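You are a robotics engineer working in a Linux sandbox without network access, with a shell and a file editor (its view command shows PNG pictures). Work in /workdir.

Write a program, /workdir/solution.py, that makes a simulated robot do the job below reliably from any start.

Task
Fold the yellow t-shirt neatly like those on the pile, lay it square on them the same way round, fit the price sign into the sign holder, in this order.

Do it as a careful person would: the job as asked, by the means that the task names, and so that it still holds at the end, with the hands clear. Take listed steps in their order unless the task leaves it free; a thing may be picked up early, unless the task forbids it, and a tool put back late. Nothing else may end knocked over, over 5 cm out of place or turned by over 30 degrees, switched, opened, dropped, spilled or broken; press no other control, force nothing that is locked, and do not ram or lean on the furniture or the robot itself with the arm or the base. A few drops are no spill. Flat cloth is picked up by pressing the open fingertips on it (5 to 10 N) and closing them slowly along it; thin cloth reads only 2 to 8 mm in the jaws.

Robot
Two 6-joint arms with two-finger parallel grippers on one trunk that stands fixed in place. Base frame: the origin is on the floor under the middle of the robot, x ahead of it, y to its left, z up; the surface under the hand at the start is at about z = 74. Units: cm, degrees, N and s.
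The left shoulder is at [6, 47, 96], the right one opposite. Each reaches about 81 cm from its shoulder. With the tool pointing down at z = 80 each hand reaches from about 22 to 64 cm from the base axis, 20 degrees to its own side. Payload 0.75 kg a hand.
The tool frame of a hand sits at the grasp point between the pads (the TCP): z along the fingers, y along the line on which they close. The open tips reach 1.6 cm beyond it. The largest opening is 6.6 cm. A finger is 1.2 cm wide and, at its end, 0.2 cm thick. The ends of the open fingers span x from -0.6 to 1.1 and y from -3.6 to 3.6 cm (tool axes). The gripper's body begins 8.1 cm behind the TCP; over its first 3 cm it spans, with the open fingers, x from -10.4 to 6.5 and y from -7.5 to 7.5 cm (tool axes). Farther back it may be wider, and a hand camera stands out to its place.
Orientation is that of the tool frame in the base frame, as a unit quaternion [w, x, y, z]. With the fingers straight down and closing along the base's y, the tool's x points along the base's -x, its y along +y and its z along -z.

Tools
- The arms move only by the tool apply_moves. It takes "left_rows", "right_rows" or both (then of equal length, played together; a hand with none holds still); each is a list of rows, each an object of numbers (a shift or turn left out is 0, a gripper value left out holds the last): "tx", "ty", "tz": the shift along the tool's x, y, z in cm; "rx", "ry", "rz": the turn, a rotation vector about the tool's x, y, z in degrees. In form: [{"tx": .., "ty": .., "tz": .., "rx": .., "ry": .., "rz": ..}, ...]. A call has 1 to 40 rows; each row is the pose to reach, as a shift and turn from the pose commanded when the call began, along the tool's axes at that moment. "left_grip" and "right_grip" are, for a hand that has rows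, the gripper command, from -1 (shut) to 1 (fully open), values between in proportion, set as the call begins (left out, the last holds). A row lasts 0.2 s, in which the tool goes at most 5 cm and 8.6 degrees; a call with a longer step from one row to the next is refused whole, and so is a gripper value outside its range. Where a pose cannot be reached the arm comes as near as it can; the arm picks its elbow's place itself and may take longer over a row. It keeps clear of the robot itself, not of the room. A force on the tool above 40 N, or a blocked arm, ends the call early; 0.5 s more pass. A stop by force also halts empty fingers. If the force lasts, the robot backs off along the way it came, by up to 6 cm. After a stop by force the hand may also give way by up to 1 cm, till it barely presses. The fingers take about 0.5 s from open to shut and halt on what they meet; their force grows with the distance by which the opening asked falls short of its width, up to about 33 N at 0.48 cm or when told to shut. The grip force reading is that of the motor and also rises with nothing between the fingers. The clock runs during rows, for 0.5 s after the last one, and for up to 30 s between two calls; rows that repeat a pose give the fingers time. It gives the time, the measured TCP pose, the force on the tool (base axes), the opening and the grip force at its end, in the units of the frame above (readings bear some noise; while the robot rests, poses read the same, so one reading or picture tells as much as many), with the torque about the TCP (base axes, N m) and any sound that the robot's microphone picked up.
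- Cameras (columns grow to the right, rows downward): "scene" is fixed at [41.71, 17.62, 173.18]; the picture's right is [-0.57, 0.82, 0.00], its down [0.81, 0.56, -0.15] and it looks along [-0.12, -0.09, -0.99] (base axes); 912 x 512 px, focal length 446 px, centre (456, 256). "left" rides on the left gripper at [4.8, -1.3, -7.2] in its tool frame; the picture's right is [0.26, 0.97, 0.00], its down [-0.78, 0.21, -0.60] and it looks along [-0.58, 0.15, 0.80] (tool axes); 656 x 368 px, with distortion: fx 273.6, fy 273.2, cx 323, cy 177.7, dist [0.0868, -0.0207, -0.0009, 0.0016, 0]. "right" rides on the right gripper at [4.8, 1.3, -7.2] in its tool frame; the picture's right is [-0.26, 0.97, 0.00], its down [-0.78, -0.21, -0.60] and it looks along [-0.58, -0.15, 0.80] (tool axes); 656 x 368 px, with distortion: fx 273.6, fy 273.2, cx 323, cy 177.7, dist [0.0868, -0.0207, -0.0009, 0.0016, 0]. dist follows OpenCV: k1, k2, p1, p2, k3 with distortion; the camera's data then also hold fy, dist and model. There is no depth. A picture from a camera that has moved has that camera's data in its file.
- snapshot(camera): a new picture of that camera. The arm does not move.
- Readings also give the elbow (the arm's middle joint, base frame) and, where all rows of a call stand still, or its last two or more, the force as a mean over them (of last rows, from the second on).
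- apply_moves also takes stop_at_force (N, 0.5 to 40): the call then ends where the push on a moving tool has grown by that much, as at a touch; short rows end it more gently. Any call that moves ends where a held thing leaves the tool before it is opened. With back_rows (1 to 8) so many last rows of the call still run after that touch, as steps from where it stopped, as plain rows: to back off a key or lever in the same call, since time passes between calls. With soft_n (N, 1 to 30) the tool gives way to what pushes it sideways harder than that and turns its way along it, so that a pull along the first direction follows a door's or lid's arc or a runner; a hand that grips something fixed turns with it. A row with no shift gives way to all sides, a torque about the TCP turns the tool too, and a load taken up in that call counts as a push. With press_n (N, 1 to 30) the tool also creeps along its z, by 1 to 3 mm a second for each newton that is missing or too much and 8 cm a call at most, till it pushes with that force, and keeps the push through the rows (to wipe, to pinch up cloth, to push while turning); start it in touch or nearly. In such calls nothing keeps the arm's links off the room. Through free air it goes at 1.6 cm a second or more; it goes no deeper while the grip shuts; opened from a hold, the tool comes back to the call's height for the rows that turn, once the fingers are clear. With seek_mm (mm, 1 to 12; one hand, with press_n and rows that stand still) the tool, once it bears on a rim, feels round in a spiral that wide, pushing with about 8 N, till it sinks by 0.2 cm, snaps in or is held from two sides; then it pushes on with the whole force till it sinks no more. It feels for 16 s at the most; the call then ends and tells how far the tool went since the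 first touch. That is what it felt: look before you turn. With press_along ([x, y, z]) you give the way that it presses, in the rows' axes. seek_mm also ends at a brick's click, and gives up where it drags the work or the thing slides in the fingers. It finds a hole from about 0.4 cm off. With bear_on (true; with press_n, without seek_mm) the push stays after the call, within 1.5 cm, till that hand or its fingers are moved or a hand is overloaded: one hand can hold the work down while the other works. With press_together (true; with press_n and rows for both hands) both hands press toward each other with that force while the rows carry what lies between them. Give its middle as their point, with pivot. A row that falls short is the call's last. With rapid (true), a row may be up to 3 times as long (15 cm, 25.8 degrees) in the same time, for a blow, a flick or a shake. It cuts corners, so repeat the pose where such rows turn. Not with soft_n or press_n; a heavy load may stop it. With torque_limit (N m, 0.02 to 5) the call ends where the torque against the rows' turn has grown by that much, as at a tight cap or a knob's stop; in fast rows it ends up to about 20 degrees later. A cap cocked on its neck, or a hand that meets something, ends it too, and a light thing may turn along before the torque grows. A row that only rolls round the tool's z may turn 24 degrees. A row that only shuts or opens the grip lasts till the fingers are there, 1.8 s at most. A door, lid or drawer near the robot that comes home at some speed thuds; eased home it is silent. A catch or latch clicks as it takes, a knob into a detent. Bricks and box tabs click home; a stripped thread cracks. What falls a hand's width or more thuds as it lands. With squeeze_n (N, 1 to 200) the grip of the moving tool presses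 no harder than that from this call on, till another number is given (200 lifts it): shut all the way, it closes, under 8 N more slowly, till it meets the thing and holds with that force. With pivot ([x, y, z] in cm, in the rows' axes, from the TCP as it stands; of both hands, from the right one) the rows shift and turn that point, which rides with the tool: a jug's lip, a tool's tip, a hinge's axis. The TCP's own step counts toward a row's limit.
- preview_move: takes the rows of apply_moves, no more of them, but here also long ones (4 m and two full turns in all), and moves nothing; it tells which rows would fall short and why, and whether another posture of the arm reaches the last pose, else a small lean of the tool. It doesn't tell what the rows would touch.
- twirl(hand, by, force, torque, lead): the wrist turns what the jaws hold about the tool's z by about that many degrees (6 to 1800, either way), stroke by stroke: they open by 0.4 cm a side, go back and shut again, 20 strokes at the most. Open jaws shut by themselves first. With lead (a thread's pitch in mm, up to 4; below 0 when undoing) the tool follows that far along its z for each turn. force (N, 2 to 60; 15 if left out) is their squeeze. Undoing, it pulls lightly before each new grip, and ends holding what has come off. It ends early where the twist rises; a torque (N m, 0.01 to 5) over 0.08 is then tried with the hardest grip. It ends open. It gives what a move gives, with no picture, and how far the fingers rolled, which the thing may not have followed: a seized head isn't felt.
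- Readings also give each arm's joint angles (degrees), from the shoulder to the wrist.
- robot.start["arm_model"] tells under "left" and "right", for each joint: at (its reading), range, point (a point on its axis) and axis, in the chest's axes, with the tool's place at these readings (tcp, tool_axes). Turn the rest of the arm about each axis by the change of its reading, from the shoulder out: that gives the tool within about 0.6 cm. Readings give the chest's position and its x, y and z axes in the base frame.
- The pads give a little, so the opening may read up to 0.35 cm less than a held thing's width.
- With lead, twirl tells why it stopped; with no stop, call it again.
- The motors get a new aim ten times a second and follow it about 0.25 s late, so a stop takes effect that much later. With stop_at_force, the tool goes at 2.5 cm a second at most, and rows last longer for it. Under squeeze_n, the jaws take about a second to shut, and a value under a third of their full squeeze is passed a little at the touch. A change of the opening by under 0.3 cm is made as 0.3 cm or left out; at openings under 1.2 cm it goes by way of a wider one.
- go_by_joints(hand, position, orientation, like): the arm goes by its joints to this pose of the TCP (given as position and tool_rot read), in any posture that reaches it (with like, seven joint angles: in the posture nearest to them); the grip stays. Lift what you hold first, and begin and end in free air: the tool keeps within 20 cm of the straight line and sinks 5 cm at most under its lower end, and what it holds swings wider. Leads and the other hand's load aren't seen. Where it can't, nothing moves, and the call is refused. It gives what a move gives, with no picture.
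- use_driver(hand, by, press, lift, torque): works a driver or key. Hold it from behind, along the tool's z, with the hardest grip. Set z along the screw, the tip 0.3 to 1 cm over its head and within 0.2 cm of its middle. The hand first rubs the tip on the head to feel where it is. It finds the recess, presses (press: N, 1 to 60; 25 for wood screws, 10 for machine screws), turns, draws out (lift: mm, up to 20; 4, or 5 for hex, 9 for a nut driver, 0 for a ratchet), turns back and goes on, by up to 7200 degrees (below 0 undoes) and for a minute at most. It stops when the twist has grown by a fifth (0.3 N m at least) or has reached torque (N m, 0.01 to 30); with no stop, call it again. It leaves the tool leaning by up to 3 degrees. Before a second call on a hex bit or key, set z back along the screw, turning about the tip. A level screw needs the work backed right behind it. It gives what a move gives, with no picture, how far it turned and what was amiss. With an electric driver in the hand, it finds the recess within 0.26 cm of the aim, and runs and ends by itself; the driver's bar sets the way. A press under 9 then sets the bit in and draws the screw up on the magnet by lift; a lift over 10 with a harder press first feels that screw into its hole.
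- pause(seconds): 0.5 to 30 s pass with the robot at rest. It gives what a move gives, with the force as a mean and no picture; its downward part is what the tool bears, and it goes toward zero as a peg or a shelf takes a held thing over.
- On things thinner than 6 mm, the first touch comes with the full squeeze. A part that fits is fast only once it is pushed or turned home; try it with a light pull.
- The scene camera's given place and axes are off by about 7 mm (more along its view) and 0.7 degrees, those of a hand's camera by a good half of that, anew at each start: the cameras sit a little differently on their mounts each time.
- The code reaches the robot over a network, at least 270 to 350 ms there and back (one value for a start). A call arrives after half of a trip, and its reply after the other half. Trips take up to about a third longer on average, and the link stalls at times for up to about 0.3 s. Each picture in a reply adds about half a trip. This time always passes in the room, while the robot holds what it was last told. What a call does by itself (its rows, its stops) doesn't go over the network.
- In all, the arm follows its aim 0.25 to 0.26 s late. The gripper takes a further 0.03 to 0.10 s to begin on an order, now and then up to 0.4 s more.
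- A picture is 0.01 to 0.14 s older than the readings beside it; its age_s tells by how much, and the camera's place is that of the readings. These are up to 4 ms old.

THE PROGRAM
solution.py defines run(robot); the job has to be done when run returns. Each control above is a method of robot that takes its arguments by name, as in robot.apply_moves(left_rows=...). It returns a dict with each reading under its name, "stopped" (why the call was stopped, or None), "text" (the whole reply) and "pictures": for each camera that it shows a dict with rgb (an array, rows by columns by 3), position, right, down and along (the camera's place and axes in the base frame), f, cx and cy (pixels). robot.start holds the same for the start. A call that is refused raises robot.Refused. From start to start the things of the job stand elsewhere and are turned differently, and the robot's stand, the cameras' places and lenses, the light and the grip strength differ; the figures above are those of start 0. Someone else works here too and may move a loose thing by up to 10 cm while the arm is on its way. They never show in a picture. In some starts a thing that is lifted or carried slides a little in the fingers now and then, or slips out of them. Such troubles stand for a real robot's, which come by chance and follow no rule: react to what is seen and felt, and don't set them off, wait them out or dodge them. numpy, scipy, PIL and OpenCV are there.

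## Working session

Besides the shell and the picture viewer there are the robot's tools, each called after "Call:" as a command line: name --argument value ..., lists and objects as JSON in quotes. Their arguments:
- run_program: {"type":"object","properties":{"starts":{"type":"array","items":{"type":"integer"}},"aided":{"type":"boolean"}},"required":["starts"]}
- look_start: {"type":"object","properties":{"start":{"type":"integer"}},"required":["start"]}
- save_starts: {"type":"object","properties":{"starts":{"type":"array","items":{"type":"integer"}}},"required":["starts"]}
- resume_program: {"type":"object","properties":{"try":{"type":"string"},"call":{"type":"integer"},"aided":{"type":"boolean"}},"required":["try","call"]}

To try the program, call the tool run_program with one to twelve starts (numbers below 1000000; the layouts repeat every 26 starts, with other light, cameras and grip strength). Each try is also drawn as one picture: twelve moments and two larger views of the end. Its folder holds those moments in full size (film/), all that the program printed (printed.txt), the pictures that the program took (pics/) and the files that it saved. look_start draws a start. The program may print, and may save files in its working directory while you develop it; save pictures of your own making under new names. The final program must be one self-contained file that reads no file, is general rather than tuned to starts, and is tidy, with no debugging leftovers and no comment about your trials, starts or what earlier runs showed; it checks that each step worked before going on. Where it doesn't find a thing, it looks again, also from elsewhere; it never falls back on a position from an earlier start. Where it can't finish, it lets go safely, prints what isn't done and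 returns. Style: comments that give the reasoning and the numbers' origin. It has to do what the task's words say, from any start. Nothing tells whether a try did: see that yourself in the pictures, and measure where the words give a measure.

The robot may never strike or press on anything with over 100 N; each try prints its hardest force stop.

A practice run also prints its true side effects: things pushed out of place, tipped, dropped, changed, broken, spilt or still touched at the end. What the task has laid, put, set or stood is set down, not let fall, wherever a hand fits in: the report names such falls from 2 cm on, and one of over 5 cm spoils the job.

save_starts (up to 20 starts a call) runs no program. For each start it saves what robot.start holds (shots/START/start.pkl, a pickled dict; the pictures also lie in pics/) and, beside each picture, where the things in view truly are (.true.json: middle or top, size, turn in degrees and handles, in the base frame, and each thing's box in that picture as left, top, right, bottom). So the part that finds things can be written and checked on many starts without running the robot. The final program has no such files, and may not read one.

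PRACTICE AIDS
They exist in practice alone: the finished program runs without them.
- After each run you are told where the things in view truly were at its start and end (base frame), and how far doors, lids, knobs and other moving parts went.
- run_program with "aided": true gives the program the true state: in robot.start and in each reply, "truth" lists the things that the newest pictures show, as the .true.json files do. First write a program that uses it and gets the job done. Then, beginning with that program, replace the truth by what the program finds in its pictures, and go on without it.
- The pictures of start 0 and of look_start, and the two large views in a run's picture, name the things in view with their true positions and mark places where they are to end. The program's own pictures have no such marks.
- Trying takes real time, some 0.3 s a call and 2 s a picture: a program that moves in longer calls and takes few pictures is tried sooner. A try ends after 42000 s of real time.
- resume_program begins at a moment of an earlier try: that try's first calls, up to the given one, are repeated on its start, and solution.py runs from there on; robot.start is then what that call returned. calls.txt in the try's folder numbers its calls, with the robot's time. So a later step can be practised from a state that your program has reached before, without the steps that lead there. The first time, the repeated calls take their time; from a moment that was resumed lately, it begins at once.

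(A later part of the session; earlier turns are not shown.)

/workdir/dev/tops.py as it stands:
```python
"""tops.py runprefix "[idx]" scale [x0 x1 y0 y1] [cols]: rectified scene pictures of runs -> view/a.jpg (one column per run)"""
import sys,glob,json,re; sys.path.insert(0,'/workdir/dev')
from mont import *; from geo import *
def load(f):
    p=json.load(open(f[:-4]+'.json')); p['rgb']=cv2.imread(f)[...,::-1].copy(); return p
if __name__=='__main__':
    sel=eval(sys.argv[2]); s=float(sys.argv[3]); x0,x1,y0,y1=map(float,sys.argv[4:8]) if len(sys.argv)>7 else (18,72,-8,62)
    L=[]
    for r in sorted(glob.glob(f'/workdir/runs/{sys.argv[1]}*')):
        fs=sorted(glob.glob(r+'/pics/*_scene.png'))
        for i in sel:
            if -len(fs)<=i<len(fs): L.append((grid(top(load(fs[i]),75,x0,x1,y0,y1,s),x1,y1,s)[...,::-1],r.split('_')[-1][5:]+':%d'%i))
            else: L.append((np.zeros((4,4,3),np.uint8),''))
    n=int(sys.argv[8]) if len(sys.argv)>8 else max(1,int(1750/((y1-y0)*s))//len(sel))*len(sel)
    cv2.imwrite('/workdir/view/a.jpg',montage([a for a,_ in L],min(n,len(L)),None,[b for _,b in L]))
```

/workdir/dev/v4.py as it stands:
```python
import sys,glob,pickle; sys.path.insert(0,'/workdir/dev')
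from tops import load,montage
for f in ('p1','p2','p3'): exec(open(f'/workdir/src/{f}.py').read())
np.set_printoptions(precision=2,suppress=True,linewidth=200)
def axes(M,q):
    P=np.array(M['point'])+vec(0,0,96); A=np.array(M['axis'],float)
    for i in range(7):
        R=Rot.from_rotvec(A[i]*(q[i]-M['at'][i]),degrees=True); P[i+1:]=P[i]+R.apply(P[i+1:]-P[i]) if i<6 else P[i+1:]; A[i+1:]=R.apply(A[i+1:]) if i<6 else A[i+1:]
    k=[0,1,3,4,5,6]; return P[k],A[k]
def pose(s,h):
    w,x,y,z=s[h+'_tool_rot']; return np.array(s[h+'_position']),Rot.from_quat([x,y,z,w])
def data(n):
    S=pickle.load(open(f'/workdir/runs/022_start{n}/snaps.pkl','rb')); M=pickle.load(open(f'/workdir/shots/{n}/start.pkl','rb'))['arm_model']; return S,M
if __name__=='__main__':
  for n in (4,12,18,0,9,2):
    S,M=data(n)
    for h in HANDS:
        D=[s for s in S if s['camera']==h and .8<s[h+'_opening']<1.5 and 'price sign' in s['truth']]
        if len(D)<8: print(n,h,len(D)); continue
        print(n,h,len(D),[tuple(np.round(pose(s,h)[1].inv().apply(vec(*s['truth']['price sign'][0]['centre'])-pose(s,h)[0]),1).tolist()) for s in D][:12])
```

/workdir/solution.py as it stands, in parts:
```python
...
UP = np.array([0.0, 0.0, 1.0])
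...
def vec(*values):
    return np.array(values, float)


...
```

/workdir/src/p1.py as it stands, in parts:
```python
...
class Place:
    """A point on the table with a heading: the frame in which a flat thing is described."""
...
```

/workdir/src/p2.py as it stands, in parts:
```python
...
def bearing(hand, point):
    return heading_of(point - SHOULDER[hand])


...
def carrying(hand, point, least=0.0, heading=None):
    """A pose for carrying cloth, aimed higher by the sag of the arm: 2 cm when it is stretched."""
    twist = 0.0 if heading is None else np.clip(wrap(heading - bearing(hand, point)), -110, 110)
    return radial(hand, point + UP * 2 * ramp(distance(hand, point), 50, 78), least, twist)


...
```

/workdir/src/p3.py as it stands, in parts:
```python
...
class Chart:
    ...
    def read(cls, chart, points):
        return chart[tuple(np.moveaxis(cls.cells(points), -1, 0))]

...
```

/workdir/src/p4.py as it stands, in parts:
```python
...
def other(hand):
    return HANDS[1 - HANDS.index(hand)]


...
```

```bash
cd /workdir; grep -h -o "\[[0-9]* [a-z_0-9]* .*left the.*" runs/0[012]*/log.txt | sed 's/t=.*\] [lr] /: /' | cut -c1-330 | awk '{k=$2; c[k]++; if(c[k]<=2) print}' | head -12; grep -h "left the" runs/016*/log.txt runs/014*/log.txt runs/013*/log.txt runs/012*/log.txt runs/011*/log.txt | cut -c1-30 | awk '{print $1,$2}' | sed 's/\[[0-9]* //' | sort | uniq -c | sort -rn | head; grep -n "left the" -r runs/016_start24/calls.txt | head -3; sed -n 1,60p runs/016_start24/log.txt | cut -c1-260
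```

```text
[3 grip t=6.2 w=56] stopped in row 1 (left hand): the held thing left the tool; the commanded pose is now the measured one l [60.7 17.  77.4] e[ 0.2 -0.1  0.4] 0.7 Fz1.9 o1.54 g10.4 q[ 0 66  0] ['stopped in row 1 (left hand): the held thing left the tool; the commanded pose is now the measured one']
[3 grip t=6.5 w=61] stopped in row 1 (left hand): the held thing left the tool; the commanded pose is now the measured one l [54.1 14.2 77.8] e[ 0.2 -0.4  0.8] 0.8 Fz2.6 o1.58 g10.8 q[ 0 74  0] ['stopped in row 1 (left hand): the held thing left the tool; the commanded pose is now the measured one']
[3 jaws : [55.2 22.3 77.6] e[ 0.6 -0.2  0.6] Fz0.1 o1.58 g4.9 q[ 0 65  0] ['stopped in row 1 (left hand): the held thing left the tool; the commanded pose is now the measured one']
[3 jaws : [57.5 33.3 77.7] e[ 0.4 -0.4  0.7] Fz1.7 o1.3 g16.6 q[ 0 62  0] ['stopped in row 1 (left hand): the held thing left the tool; the commanded pose is now the measured one']
[4 slide : [52.8 29.4 76.8] e[10.3  5.2 -0.7] Fz3.9 o1.6 g3.2 q[ 0 57  2] ['stopped in row 3 (left hand): the held thing left the tool; the commanded pose is now the measured one']
[12 hang : [40.6  9.2 78.1] e[ -1.4   1.2 -17.9] Fz-2.0 o0.29 g32.7 q[ 0 48  0] | l [42.9 26.5 97.4] e[  0.9  10.5 -41.6] Fz-1.7 o0.0 g25.5 q[  4  62 -28] ['stopped in row 6 (left hand): the held thing left the tool; the commanded pose is now the measured one']
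[4 slide : [62.3 33.9 77.4] e[19.8  9.7 -0.1] Fz0.9 o1.37 g3.1 q[ 0 72  0] ['stopped in row 2 (left hand): the held thing left the tool; the commanded pose is now the measured one']
[12 hang : [41.8  8.  92.6] e[-0.1 -0.  -3.4] Fz0.8 o0.22 g24.2 q[ 0 65  0] | l [ 42.6  16.2 134.9] e[ 0.6  0.2 -4.1] Fz-1.0 o0.0 g18.7 q[ 0 42  0] ['stopped in row 16 (left hand): the held thing left the tool; the commanded pose is now the measured one']
[23 lift : [36.2 18.  83.9] e[  5.2  -0.5 -29.1] Fz-1.8 o0.36 g4.3 q[ 0 36 -1] | l [28.3 46.2 86.1] e[ -7.3 -10.6 -26.9] Fz-2.8 o0.0 g19.9 q[  1  48 -93] ['stopped in row 4 (left hand): the held thing left the tool; the commanded pose is now the measured one']
[24 lift : [ 41.3  16.1 109.6] e[ 0.2  0.6 -2.4] Fz1.6 o0.1 g0.0 q[ 0 39 -1] | l [ 71.5  38.6 110.4] e[ 0.  -0.6 -1.6] Fz-2.7 o0.31 g29.9 q[-1 59 45] ['stops so far: 1, the hardest at 45 N', 'stopped in row 15 (right hand): the held thing left the tool; the commanded pose is now the measured one']
[38 settle : [38.2  2.2 79.7] e[-0.3 -0.8 -2.9] F[-1 -2  0] o0.0 g0.0 q[ 58  10  61 -40] ['stopped in row 3 (right hand): the held thing left the tool; the commanded pose is now the measured one']
[89 main : [42.3 -6.7 94.3] e[-2.9 -2.6  6.3] F[0 0 0] o0.0 g20.3 q[ 84  14  49 -27] ['heard: thud', 'stopped in row 5 (right hand): the held thing left the tool; the commanded pose is now the measured one']
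     10 jaws
      6 slide
      3 hang
      2 lift
left -1 -1.8374097246043561
   SHIRT [[42.1, 37.0, 74.2], [49.2, 37.7, 74.2], [53.4, 26.1, 74.1], [46.0, 45.3, 74.1]] neck [57.7, 33.3, 74.5] open 0.19 top 84.4
T [35.5 15. ] 2.5142035836292367
[1  t=2.1 w=2] r [ 26.  -21.8 104.9] e[ 0.   0.2 -0.1] Fz0.2 o6.6 g0.0 q[ 0 71  2] | l [49.9 37.  91.2] e[-0.5 -0.1  0.2] Fz-0.7 o6.6 g0.0 q[ 0 71  0] 
[2 in t=3.5 w=11] l [50.6 36.9 78. ] e[ 0.2 -0.2  1. ] Fz3.4 o6.6 g0.0 q[ 0 50  0] 
[3 jaws t=6.0 w=71] l [50.6 36.9 77.6] e[ 0.2 -0.2  0.6] Fz2.4 o1.31 g9.1 q[ 0 49  0] 
[4 slide t=7.6 w=108] l [37.6 26.2 77. ] e[ 0.2  0.4 -0.5] Fz0.7 o1.26 g7.2 q[ 0 40 -4] 
[5 jaws t=8.8 w=131] l [37.4 26.  77. ] e[-0.1  0.2 -0.5] Fz-1.1 o4.25 g0.1 q[ 0 40 -4] 
[6 park t=12.1 w=158] l [ 21.9  61.6 104.6] e[-0.1 -0.4 -0.4] Fz-2.4 o4.27 g0.1 q[  4  81 -16] 
   SHIRT [[30.7, 31.3, 74.2], [36.3, 26.8, 74.1], [38.4, 14.6, 74.1], [38.1, 37.8, 74.1]] neck [45.9, 21.3, 74.4] open 0.24 top 80.5
[8  t=15.2 w=161] r [38.4 15.2 92.4] e[ 0.  -0.2  0.4] Fz-0.7 o6.6 g0.1 q[ 0 52  0] | l [37.7 38.2 92.2] e[-0.4  0.3  0.2] Fz-0.9 o4.27 g0.1 q[ 0 63  0] 
[9 over t=18.0 w=163] r [38.2 14.5 79. ] e[0.3 0.  0.8] Fz1.4 o4.0 g0.0 q[ 0 27  0] | l [38.6 37.8 79. ] e[ 0.5 -0.2  0.8] Fz0.9 o3.96 g0.0 q[  0  37 -73] 
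[10 down t=19.5 w=173] r [37.9 14.6 76.8] e[0.3 0.1 0.8] Fz0.6 o4.0 g0.0 q[ 0 25  0] | l [38.1 38.  76.7] e[ 0.5 -0.2  0.6] Fz1.8 o3.96 g0.0 q[  0  33 -73] 
[11 press t=21.3 w=201] r [37.9 14.5 75.4] e[ 0.2  0.1 -0.7] Fz6.0 o4.0 g0.0 q[ 0 24  0] 
[12 shut t=27.1 w=285] r [38.  14.9 75.2] e[ 0.1  0.4 -0.1] Fz8.4 o0.36 g9.6 q[ 0 22  1] 
[13 press t=28.9 w=313] l [38.1 38.  75.8] e[ 0.5 -0.2 -0.3] Fz17.1 o4.0 g1.0 q[  0  31 -73] 
[14 shut t=34.8 w=405] l [38.  38.  75.8] e[-0.1  0.   0. ] Fz8.9 o0.42 g8.4 q[  0  31 -73] 
[15 hang t=39.4 w=491] r [41.8  8.2 95.4] e[-0.2  0.2 -3.6] Fz-1.3 o0.36 g9.4 q[ 0 69  0] | l [ 43.2  15.2 136.5] e[ 1.2 -0.8 -2.5] Fz-2.2 o0.39 g7.8 q[ 1 35  0] 
[16 shake t=42.6 w=542] l [ 43.2  15.2 137.1] e[ 1.2 -0.8 -1.9] Fz3.5 o0.39 g8.1 q[ 0 35  0] | r [42.1  8.1 97.6] e[ 0.1  0.1 -1.4] Fz-0.7 o0.36 g10.4 q[ 0 70  0] 
flat [39.10915831 37.31470374  0.        ] -65 2.0975277219788193
[17 level t=46.6 w=602] r [ 20.   26.4 114.1] e[ 0.2  0.3 -1.9] Fz-1.6 o0.36 g9.8 q[ 1 20 -1] | l [ 60.1  44.7 114.3] e[-0.  -0.2 -0.7] Fz-5.5 o0.39 g7.3 q[ 0 92  0] 
[18 layfwd t=51.2 w=676] r [30.8  1.2 80.4] e[-0.3 -0.4 -2.6] Fz-1.3 o0.34 g9.4 q[ 0 48  0] | l [71.  20.6 80. ] e[-0.6  0.2 -1. ] Fz1.1 o0.39 g7.9 q[ 0 39  0] 
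[19 jaws t=52.8 w=704] l [71.1 20.6 80. ] e[-0.5  0.1 -1. ] Fz0.6 o4.0 g0.1 q[ 0 38  0] | r [30.8  1.1 80.4] e[-0.4 -0.5 -2.5] Fz-1.3 o4.05 g0.0 q[ 0 48  0] 
[20 park t=56.9 w=709] l [ 22.3  61.7 104. ] e[ 0.3 -0.3 -1. ] Fz-2.3 o4.0 g0.1 q[  2  80 -15] | r [ 26.1 -21.5 104.2] e[ 0.1  0.5 -0.8] Fz0.4 o4.05 g0.0 q[-1 71  2] 
   SHIRT [[59.2, 42.6, 74.2], [29.1, 33.9, 74.9], [30.9, 3.7, 76.5], [71.6, 17.2, 74.9]] neck [48.3, 16.4, 74.2] open 0.69 top 80.4
hem 31.33209217399949 -73.87877367490219
[22  t=60.8 w=712] l [62.7 23.  89.2] e[-0.3  0.5 -0.8] Fz-1.6 o4.0 g0.1 q[ 0 76  0] | r [36.6 14.5 88.6] e[ 0.1 -0.4 -1.4] Fz-0.2 o4.05 g0.1 q[ 0 55  0] 
[23 over t=62.8 w=715] l [62.6 22.6 78. ] e[-0.1  0.2 -0.2] Fz0.7 o3.49 g0.1 q[-11  64  46] | r [35.6 13.8 77.1] e[ 0.  -0.4 -1. ] Fz0.7 o3.54 g0.0 q[-47  34  68] 
[24 down t=64.7 w=735] l [62.4 22.5 76. ] e[-0.3  0.2 -0.1] Fz5.5 o3.49 g0.0 q[-11  62  47] | r [35.8 14.5 75.8] e[ 0.2 -0.2 -0.2] Fz6.8 o3.47 g0.5 q[-48  34  68] 
[25 press t=66.5 w=751] l [62.6 22.5 76. ] e[-0.2  0.2 -0.1] Fz6.8 o3.49 g0.1 q[-11  62  47] 
[26 shut t=72.4 w=847] l [62.7 22.4 76. ] e[ 0.2 -0.1 -0. ] Fz7.6 o0.41 g10.6 q[-12  62  47] 
[27 press t=74.2 w=875] r [35.8 14.6 75.8] e[ 0.2 -0.1 -0.2] Fz6.7 o3.47 g0.3 q[-48  34  68] 
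[28 shut t=76.0 w=910] r [35.8 14.7 75.7] e[-0.   0.2 -0.1] Fz6.9 o0.29 g30.8 q[-48  33  69] 
double [29.68945159 29.26461069  0.        ] 5 1.4627907967664242
[29 up t=78.8 w=957] r [ 38.2   9.4 101. ] e[ 0.   0.3 -4. ] Fz-2.3 o0.27 g30.3 q[ 0 69  0] | l [ 64.7  16.8 100.7] e[-0.1  0.  -4.3] Fz-0.9 o0.37 g9.6 q[ 0 64 44] 
[30 over t=82.5 w=998] r [ 52.5  17.7 100. ] e[-0.3  0.2 -2. ] Fz0.5 o0.27 g30.4 q[ 2 -4 -2] | l [ 50.7  44.7 100.1] e[ 0.3 -0.2 -1.9] Fz-0.6 o0.37 g9.4 q[ 0 88 97] 
   SHIRT [[48.5, 44.8, 79.4], [52.8, 23.9, 81.9], [55.6, 12.5, 87.7], [52.7, 49.8, 87.8]] neck [54.2, 28.5, 78.8] open 0.13 top 101.5
[32 layback t=86.8 w=1052] r [30.9 15.2 77.1] e[-0.  -0.3 -0.9] Fz2.2 o0.27 g30.5 q[ 0 47  0] | l [28.7 42.8 78. ] e[ 0.2 -0.2  0. ] Fz2.8 o0.37 g8.9 q[  1  26 104] 
[33 jaws t=88.1 w=1069] l [28.5 42.8 77.9] e[ 0.1 -0.2 -0.1] Fz2.1 o3.47 g0.0 q[  1  25 105] | r [30.8 15.1 76.8] e[-0.1 -0.4 -1.2] Fz1.2 o3.47 g0.1 q[ 0 47  0] 
[34 park t=91.1 w=1080] l [ 21.6  61.7 104.1] e[-0.4 -0.3 -0.9] Fz-2.7 o3.47 g0.0 q[  3  80 -16] | r [ 26.  -21.4 104.1] e[ 0.   0.6 -0.9] Fz1.0 o3.47 g0.1 q[-1 71  3] 
   SHIRT [[45.4, 45.8, 74.2], [46.4, 21.4, 74.2], [40.1, 8.2, 74.3], [37.8, 50.0, 75.9]] neck [50.0, 29.3, 74.2] open 0.5 top 77.4
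neck 20.148408066850084 -1.4716495410560877 hem [array([17. , 15.4]), array([15.9, -9. ]), array([  8.4, -21.6]), array([ 9.8, 20.2])]
[36  t=94.7 w=1083] l [47.9 20.1 91.3] e[-0.3  0.3 -0.7] Fz-1.3 o3.47 g0.1 q[ 0 77  0] | r [32.  19.6 90.4] e[-0.1 -0.2 -1.5] Fz-0.9 o3.47 g0.0 q[ 0 44  1] 
[37 over t=96.1 w=1084] l [48.2 19.8 78.5] e[ 0.1 -0.   0.1] Fz1.3 o3.98 g0.1 q[ 0 59 -3] | r [31.5 18.5 77.3] e[-0.2 -0.3 -0.9] Fz1.0 o3.98 g0.0 q[ 2 17 -3] 
[38 down t=97.5 w=1099] l [48.1 19.8 76.3] e[ 0.  -0.1 -0. ] Fz1.8 o3.98 g0.1 q[ 0 56 -3] | r [31.6 18.8 75.7] e[-0.3 -0.2 -0.5] Fz5.9 o3.96 g0.1 q[ 3 16 -4] 
[39 press t=99.4 w=1140] l [48.2 19.8 76. ] e[ 0.1 -0.1 -0.3] Fz9.4 o3.98 g0.1 q[ 0 55 -3] 
[40 shut t=101.7 w=1183] l [48.3 20.  76. ] e[0.1 0.2 0. ] Fz8.2 o0.49 g32.8 q[ 0 55 -3] 
[41 press t=103.5 w=1221] r [31.7 18.9 75.6] e[-0.2 -0.1 -0.5] Fz7.2 o3.96 g0.1 q[ 3 15 -4] 
[42 shut t=109.3 w=1327] r [32.1 19.  75.4] e[ 0.4  0.  -0.2] Fz7.6 o0.24 g8.1 q[ 4 15 -5] 
[43 up t=113.0 w=1384] r [ 31.8  22.9 112.2] e[-0.1  1.  -4.8] Fz-2.7 o0.22 g8.5 q[ 0 22  0] | l [ 48.1  22.2 116.7] e[ 0.1  0.1 -0.3] Fz-5.9 o0.48 g33.7 q[  1 104   0] 
[44 over t=116.4 w=1429] r [ 46.6   0.8 114.8] e[ 0.3  0.1 -2.2] Fz-3.1 o0.22 g7.7 q[ 0 66  0] | l [ 62.2   0.8 116.1] e[-0.1 -0.4 -0.9] Fz-2.8 o0.46 g32.9 q[ 1 32  0] 
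   SHIRT [[66.7, -1.7, 89.2], [62.3, 0.0, 112.6], [55.7, -3.7, 105.3], [58.3, 3.0, 82.4]] neck [65.5, 2.4, 107.1] open 0.12 top 116.4
[46 lay1 t=120.2 w=1473] r [45.5 16.1 96. ] e[-0.2 -0.1 -1.7] Fz-1.1 o0.2 g7.2 q[ 0 33  0] | l [61.5 16.4 97.1] e[-0.3 -0.4 -0.6] Fz-3.4 o0.44 g33.0 q[ 0 77  0] 
   SHIRT [[61.8, 2.8, 79.2], [59.4, 17.1, 94.3], [53.9, 13.9, 84.4], [55.1, 5.0, 78.9]] neck [63.7, 17.1, 87.7] open 0.21 top 97.1
[48 lay2 t=123.7 w=1543] r [46.2 -1.3 82.5] e[-0.2  2.5  0.3] Fz0.8 o0.2 g7.6 q[ 0 58  0] | l [61.6 -0.2 82.9] e[-0.9  3.   0.7] Fz1.9 o0.44 g32.9 q[ 0 26  0] ['left hand out of reach, approached as far as the arm can: row 10 (row 10: the arm would meet the ot
[49 lay2 t=124.7 w=1564] r [46.1 -2.3 81.4] e[-0.3  1.5 -0.8] Fz1.2 o0.22 g7.1 q[ 0 58  0] | l [61.6 -0.5 83.1] e[-0.9  2.8  0.9] Fz1.6 o0.44 g32.8 q[ 1 25  0] ['left hand out of reach, approached as far as the arm can: row 1 (row 1: the arm would meet the oth
[50 jaws t=126.0 w=1585] l [61.8 -0.3 83.2] e[0.2 0.2 0.1] Fz2.1 o2.45 g0.0 q[ 1 25 -1] | r [45.9 -2.4 81.1] e[-0.2 -0.1 -0.3] Fz-0.2 o2.52 g0.0 q[ 0 57  0] 
[51 park t=130.4 w=1606] l [ 22.   61.8 103.8] e[-0.  -0.2 -1.2] Fz-2.4 o2.45 g0.1 q[  5  79 -18] | r [ 26.  -21.9 105. ] e[ 0.   0.1 -0. ] Fz0.9 o2.52 g0.1 q[ 0 71  2] 
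   SHIRT [[62.2, 0.8, 78.3], [61.0, -0.6, 79.1], [54.6, 5.3, 80.9], [54.9, 5.0, 78.9]] neck [65.2, 6.9, 80.0] open 0.25 top 82.5
```

```bash
cd /workdir; sed -n '/^def main/,$p' runs/017_start2/solution.py | cut -c1-260; cat dev/fitclear.py | cut -c1-220; python3 - <<'E'
import pickle
D=pickle.load(open('/workdir/runs/017_start2/prev.pkl','rb')); print(type(D),len(D)); print(str(D[0])[:900]); print(str(D[5])[-900:])
E
```

```text
def main(b):
    rng=np.random.default_rng(1); out=[]
    b.move({'left':[held('left',A(48,22,104),lo=45)],'right':[held('right',A(48,-22,104),lo=45)]})
    for i in range(500):
        far=('left','right')[rng.integers(2)]; near='left' if far=='right' else 'right'; s=1 if far=='left' else -1
        c=A(rng.uniform(38,48),s*rng.uniform(-6,18),rng.uniform(90,110)); a=rng.uniform(-25,25)+s*rng.choice([0,0,50]); sp=rng.uniform(11,19)
        P={near:c,far:c+hdir(a)*sp+UP*rng.choice([0,0,2,-2])}; W={}
        for h in P:
            R=aim(bearing(h,P[h])+rng.uniform(-20,20),rng.uniform(20,80),rng.choice([0,0,rng.uniform(-70,70)])); R=leaned(h,P[h],R,2.)
            W[h]=[(P[h]+A(-4,14 if h=='left' else -14,0),R),(P[h],R)]
        if min(posture(h,*q)[0] for h in W for q in W[h])<1: continue
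        try: r=b.r.preview_move(**rowsto(b,W))
        except Exception as e: b.log('refused',e); continue
        out.append(({h:(W[h][1][0],W[h][1][1].as_quat()) for h in W},r['text']))
        if i<12: b.log(r.keys(),r['text'])
    pickle.dump(out,open('prev.pkl','wb'))
import pickle,re,sys,numpy as np
exec(open('/workdir/dev/lib2.py').read())
D=pickle.load(open('/workdir/runs/018_start2/prev.pkl','rb')); S=[]
for W,t,far in D:
    if t.startswith('every') or 'other arm' in t:
        S.append(({h:(W[h][0],Rot.from_quat(W[h][1])) for h in W},not t.startswith('every'),t))
print(len(D),len(S),sum(s[1] for s in S))
def balls(q):
    # x,y,z,r in the tool frame
    B=[(0,0,.8,q[0]),(0,0,-2,q[1]),(0,0,-5,q[2])]+[(0,y,-q[3],q[4]) for y in np.linspace(-q[5],q[5],5)]+[(-q[6],y,-q[7],q[8]) for y in(-1,1)]+[(-5,0,-11,q[9]),(q[10],0,-q[11],q[12])]+[(0,0,-z,q[13]) for z in(13,16,19,22)
    return np.array(B)
RL=np.array([s[0]['left'][1].as_matrix() for s in S]); RR=np.array([s[0]['right'][1].as_matrix() for s in S]); PL=np.array([s[0]['left'][0] for s in S]); PR=np.array([s[0]['right'][0] for s in S]); Y=np.array([s[1] for s
def gap(q):
    B=balls(q); L=PL[:,None]+np.einsum('nij,kj->nki',RL,B[:,:3]); R=PR[:,None]+np.einsum('nij,kj->nki',RR,B[:,:3])
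    return (np.linalg.norm(L[:,:,None]-R[:,None],axis=-1)-B[:,3][:,None]-B[:,3]).min((1,2))
q0=np.array([.8,1.5,2.2,9.5,2,5.5,8.2,8.5,2.5,2,4.5,9,2,3.])
from scipy.optimize import minimize
f=lambda x:np.logaddexp(0,np.where(Y,1,-1)*(gap(x[:-1])-x[-1])*3).sum()+2*((x[:-1]-q0)**2).sum()
g=gap(q0); print('prior: blocked gaps',np.round(np.percentile(g[Y],[50,90,97,100]),1),'free',np.round(np.percentile(g[~Y],[0,3,10,50]),1))
r=minimize(f,[*q0,1.],method='Powell'); g=gap(r.x[:-1]); print(np.round(r.x,1)); print('blocked gaps',np.round(np.percentile(g[Y],[50,90,97,100]),1),'free',np.round(np.percentile(g[~Y],[0,3,10,50]),1))
for s in S:
    if s[1]: print(s[2][:200]); break
<class 'list'> 499
({'right': (array([ 47.50463696,  -2.54016929, 108.97298894]), array([-0.73082146,  0.51669854, -0.08817526,  0.43720445])), 'left': (array([ 61.6977217 ,  -4.8919641 , 108.97298894]), array([ 0.19070658,  0.72177426, -0.22879998,  0.62475875]))}, 'every row is in reach')
({'left': (array([ 46.05054833, -17.12810095,  93.01049661]), array([ 0.38857267,  0.76433921, -0.25403221,  0.4475092 ])), 'right': (array([ 60.43055097, -17.35133419,  91.01049661]), array([-0.13394915,  0.7919268 ,  0.31613717,  0.50494243]))}, "left hand would fall short: row 1, 2 (row 1: the arm can't take that pose from this posture; short by 6.6 cm and 7.0 degrees; another posture of the arm reaches the last pose)")
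```

```bash
cd /workdir; sed -n '/^def main/,$p' runs/018_start2/solution.py | cut -c1-260; cd dev; timeout 300 python3 fitclear.py
```

```text
def main(b):
    rng=np.random.default_rng(1); out=[]
    def rand(h,p):
        for _ in range(50):
            R=leaned(h,p,aim(bearing(h,p)+rng.uniform(-20,20),rng.uniform(25,80),rng.choice([0,rng.uniform(-70,70)])),2.); m,q5,q4=posture(h,p,R)
            if m>1.5 and q5>14 and abs(q4)<60: return R
    for i in range(60):
        far=('left','right')[i%2]; near='left' if far=='right' else 'right'; s=1 if far=='left' else -1
        c=A(rng.uniform(40,48),s*rng.uniform(-4,14),rng.uniform(90,100)); R=rand(near,c)
        if R is None: continue
        b.move({far:[held(far,A(50,s*32,98),lo=50)]},{far:-1})
        if not b.move({near:[(c,R)]},{near:-1},hold=2): continue
        N=b.pose(near)
        for j in range(14):
            p=N[0]+hdir(rng.uniform(-25,25)+s*rng.choice([0,0,0,50]))*rng.uniform(10,18)+UP*rng.choice([0,0,2,-2]); Q=rand(far,p)
            if Q is None: continue
            try: r=b.r.preview_move(**rowsto(b,{far:[(p+A(0,14*s,0),Q),(p,Q)]}))
            except Exception as e: b.log('refused',e); continue
            out.append(({near:(N[0],N[1].as_quat()),far:(p,Q.as_quat())},r['text'],far))
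    pickle.dump(out,open('prev.pkl','wb'))
829 826 51
prior: blocked gaps [-2.2  0.4  2.4  4.1] free [-3.5 -1.7 -0.4  2.9]
[ 0.8  1.2  2.1  8.4  1.5  5.1  8.4 11.   1.2  1.9  4.2  9.   1.7  4.9
 -0.6]
blocked gaps [-1.6 -0.4  1.9  4. ] free [-2.5 -0.2  1.2  5. ]
left hand would fall short: row 2 (row 2: the arm would meet the other arm; short by 0.4 cm and 0.0 degrees; another posture of the arm reaches the last pose)
```

```bash
cd /workdir/dev; cat > clr2.py <<'E'
from v4 import *; exec(open('/workdir/src/p4.py').read())
def balls(q): return np.array([(0,0,.8,q[0]),(0,0,-2,q[1]),(0,0,-5,q[2])]+[(0,y,-q[3],q[4]) for y in np.linspace(-q[5],q[5],5)]+[(-q[6],y,-q[7],q[8]) for y in(-1,1)]+[(-5,0,-11,q[9]),(q[10],0,-q[11],q[12])]+[(0,0,-z,q[13]) for z in(13,16,19,22)])
BS=[balls([.8,1.5,2.2,9.5,2,5.5,8.2,8.5,2.5,2,4.5,9,2,3.]),balls([0.8,1.2,2.1,8.4,1.5,5.1,8.4,11.,1.2,1.9,4.2,9.,1.7,4.9])]
def gap(a,b):
    return min((np.linalg.norm((a[0]+a[1].apply(B[:,:3]))[:,None]-(b[0]+b[1].apply(B[:,:3])),axis=-1)-B[:,3][:,None]-B[:,3]).min() for B in BS)
if __name__=='__main__':
  for far,P,sp in [('left',Place(vec(55.6,6.3,0),2),15.7),('left',Place(vec(58,7,0),-3),14.8),('right',Place(vec(56,-4,0),7),14.8),('right',Place(vec(58,-4,0),2),14.8),('right',Place(vec(56,-4,0),14),14.8),('right',Place(vec(56,-4,0),22),14.8),('right',Place(vec(58,-10,0),-23),14.8)]:
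    print(far,P.origin,P.heading,'cross',round(abs(bearing(far,P(6,-9.3))-P.heading)))
    for nt,ft in [(15,15),(45,15),(60,15),(70,15),(60,45),(60,60)]:
        out=[]
        for left,z in [(-5,117),(-1,108.7),(10.5,97.7),(2,90),(-9.5,83.3)]:
            a=carrying(other(far),P(-8.9,left,z),nt); b=carrying(far,P(-8.9+sp,left,z),ft); out.append(gap(a,b))
        print('  ',nt,ft,np.round(out,1),'tilts',[round(np.degrees(np.arccos(-x[1].apply(UP)[2]))) for x in (a,b)])
E
python3 clr2.py
```

```text
left [55.6  6.3  0. ] 2.0 cross 44
   15 15 [ 3.   3.9  6.8  2.3 -0.2] tilts [15, 58]
   45 15 [3.  3.9 6.8 4.2 3.8] tilts [45, 58]
   60 15 [2.9 5.3 6.8 5.9 5.8] tilts [60, 58]
   70 15 [2.8 5.4 7.7 7.1 5.7] tilts [70, 58]
   60 45 [2.9 5.3 5.6 5.4 5.8] tilts [60, 58]
   60 60 [2.9 4.8 4.  4.5 5.6] tilts [60, 60]
left [58.  7.  0.] -3.0 cross 38
   15 15 [ 1.4  3.7  5.9  2.  -1.2] tilts [15, 63]
   45 15 [1.4 3.7 5.9 2.8 3.4] tilts [45, 63]
   60 15 [1.4 3.9 5.9 4.7 4.1] tilts [60, 63]
   70 15 [1.3 4.2 5.9 5.8 4.2] tilts [70, 63]
   60 45 [1.4 3.9 4.2 4.4 4.1] tilts [60, 63]
   60 60 [1.4 3.7 2.4 3.5 4.1] tilts [60, 63]
right [56. -4.  0.] 7.0 cross 24
   15 15 [ 2.7  3.2 -0.4 -1.9  5. ] tilts [52, 22]
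   45 15 [2.7 3.2 3.1 2.6 5. ] tilts [52, 22]
   60 15 [2.7 4.  3.6 4.  5.9] tilts [60, 22]
   70 15 [2.7 4.3 3.6 5.1 6.6] tilts [70, 22]
   60 45 [2.7 4.  3.6 4.  3.9] tilts [60, 45]
   60 60 [2.7 3.6 3.6 3.8 2.9] tilts [60, 60]
right [58. -4.  0.] 2.0 cross 28
   15 15 [ 2.8  3.3 -0.9 -1.1  5.1] tilts [54, 25]
   45 15 [2.8 3.3 2.5 2.7 5.1] tilts [54, 25]
   60 15 [2.8 3.6 2.3 4.4 5.6] tilts [60, 25]
   70 15 [2.7 3.9 2.2 5.6 6.6] tilts [70, 25]
   60 45 [2.8 3.6 2.3 4.4 4.5] tilts [60, 45]
   60 60 [2.8 3.6 2.3 4.1 3.2] tilts [60, 60]
right [56. -4.  0.] 14.0 cross 17
   15 15 [ 1.2  2.3 -2.1 -2.7  5.4] tilts [64, 27]
   45 15 [1.2 2.3 2.9 1.3 5.4] tilts [64, 27]
   60 15 [1.2 3.5 3.4 3.6 5.4] tilts [64, 27]
   70 15 [1.2 3.6 3.7 4.4 5.9] tilts [70, 27]
   60 45 [1.2 3.5 3.4 3.6 3.3] tilts [64, 45]
   60 60 [1.2 3.4 3.4 3.6 2.1] tilts [64, 60]
right [56. -4.  0.] 22.0 cross 10
   15 15 [-0.3  1.2 -3.8 -3.8  4.7] tilts [72, 32]
   45 15 [-0.3  1.2  1.6 -0.2  4.7] tilts [72, 32]
   60 15 [-0.3  2.3  3.3  2.7  4.7] tilts [72, 32]
   70 15 [-0.3  2.6  3.8  3.8  4.6] tilts [71, 32]
   60 45 [-0.3  2.3  3.3  2.6  3. ] tilts [72, 45]
   60 60 [-0.3  2.3  3.3  2.8  1.5] tilts [72, 60]
right [ 58. -10.   0.] -23.0 cross 49
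   15 15 [5.3 5.6 3.1 1.4 5.6] tilts [50, 15]
   45 15 [5.3 5.6 5.5 3.8 5.6] tilts [50, 15]
   60 15 [5.3 6.4 5.6 6.4 7.2] tilts [60, 15]
   70 15 [5.3 6.2 5.5 7.8 8.6] tilts [70, 15]
   60 45 [5.3 6.4 5.6 6.6 5.6] tilts [60, 45]
   60 60 [4.1 4.8 5.6 5.1 3.8] tilts [60, 60]
```

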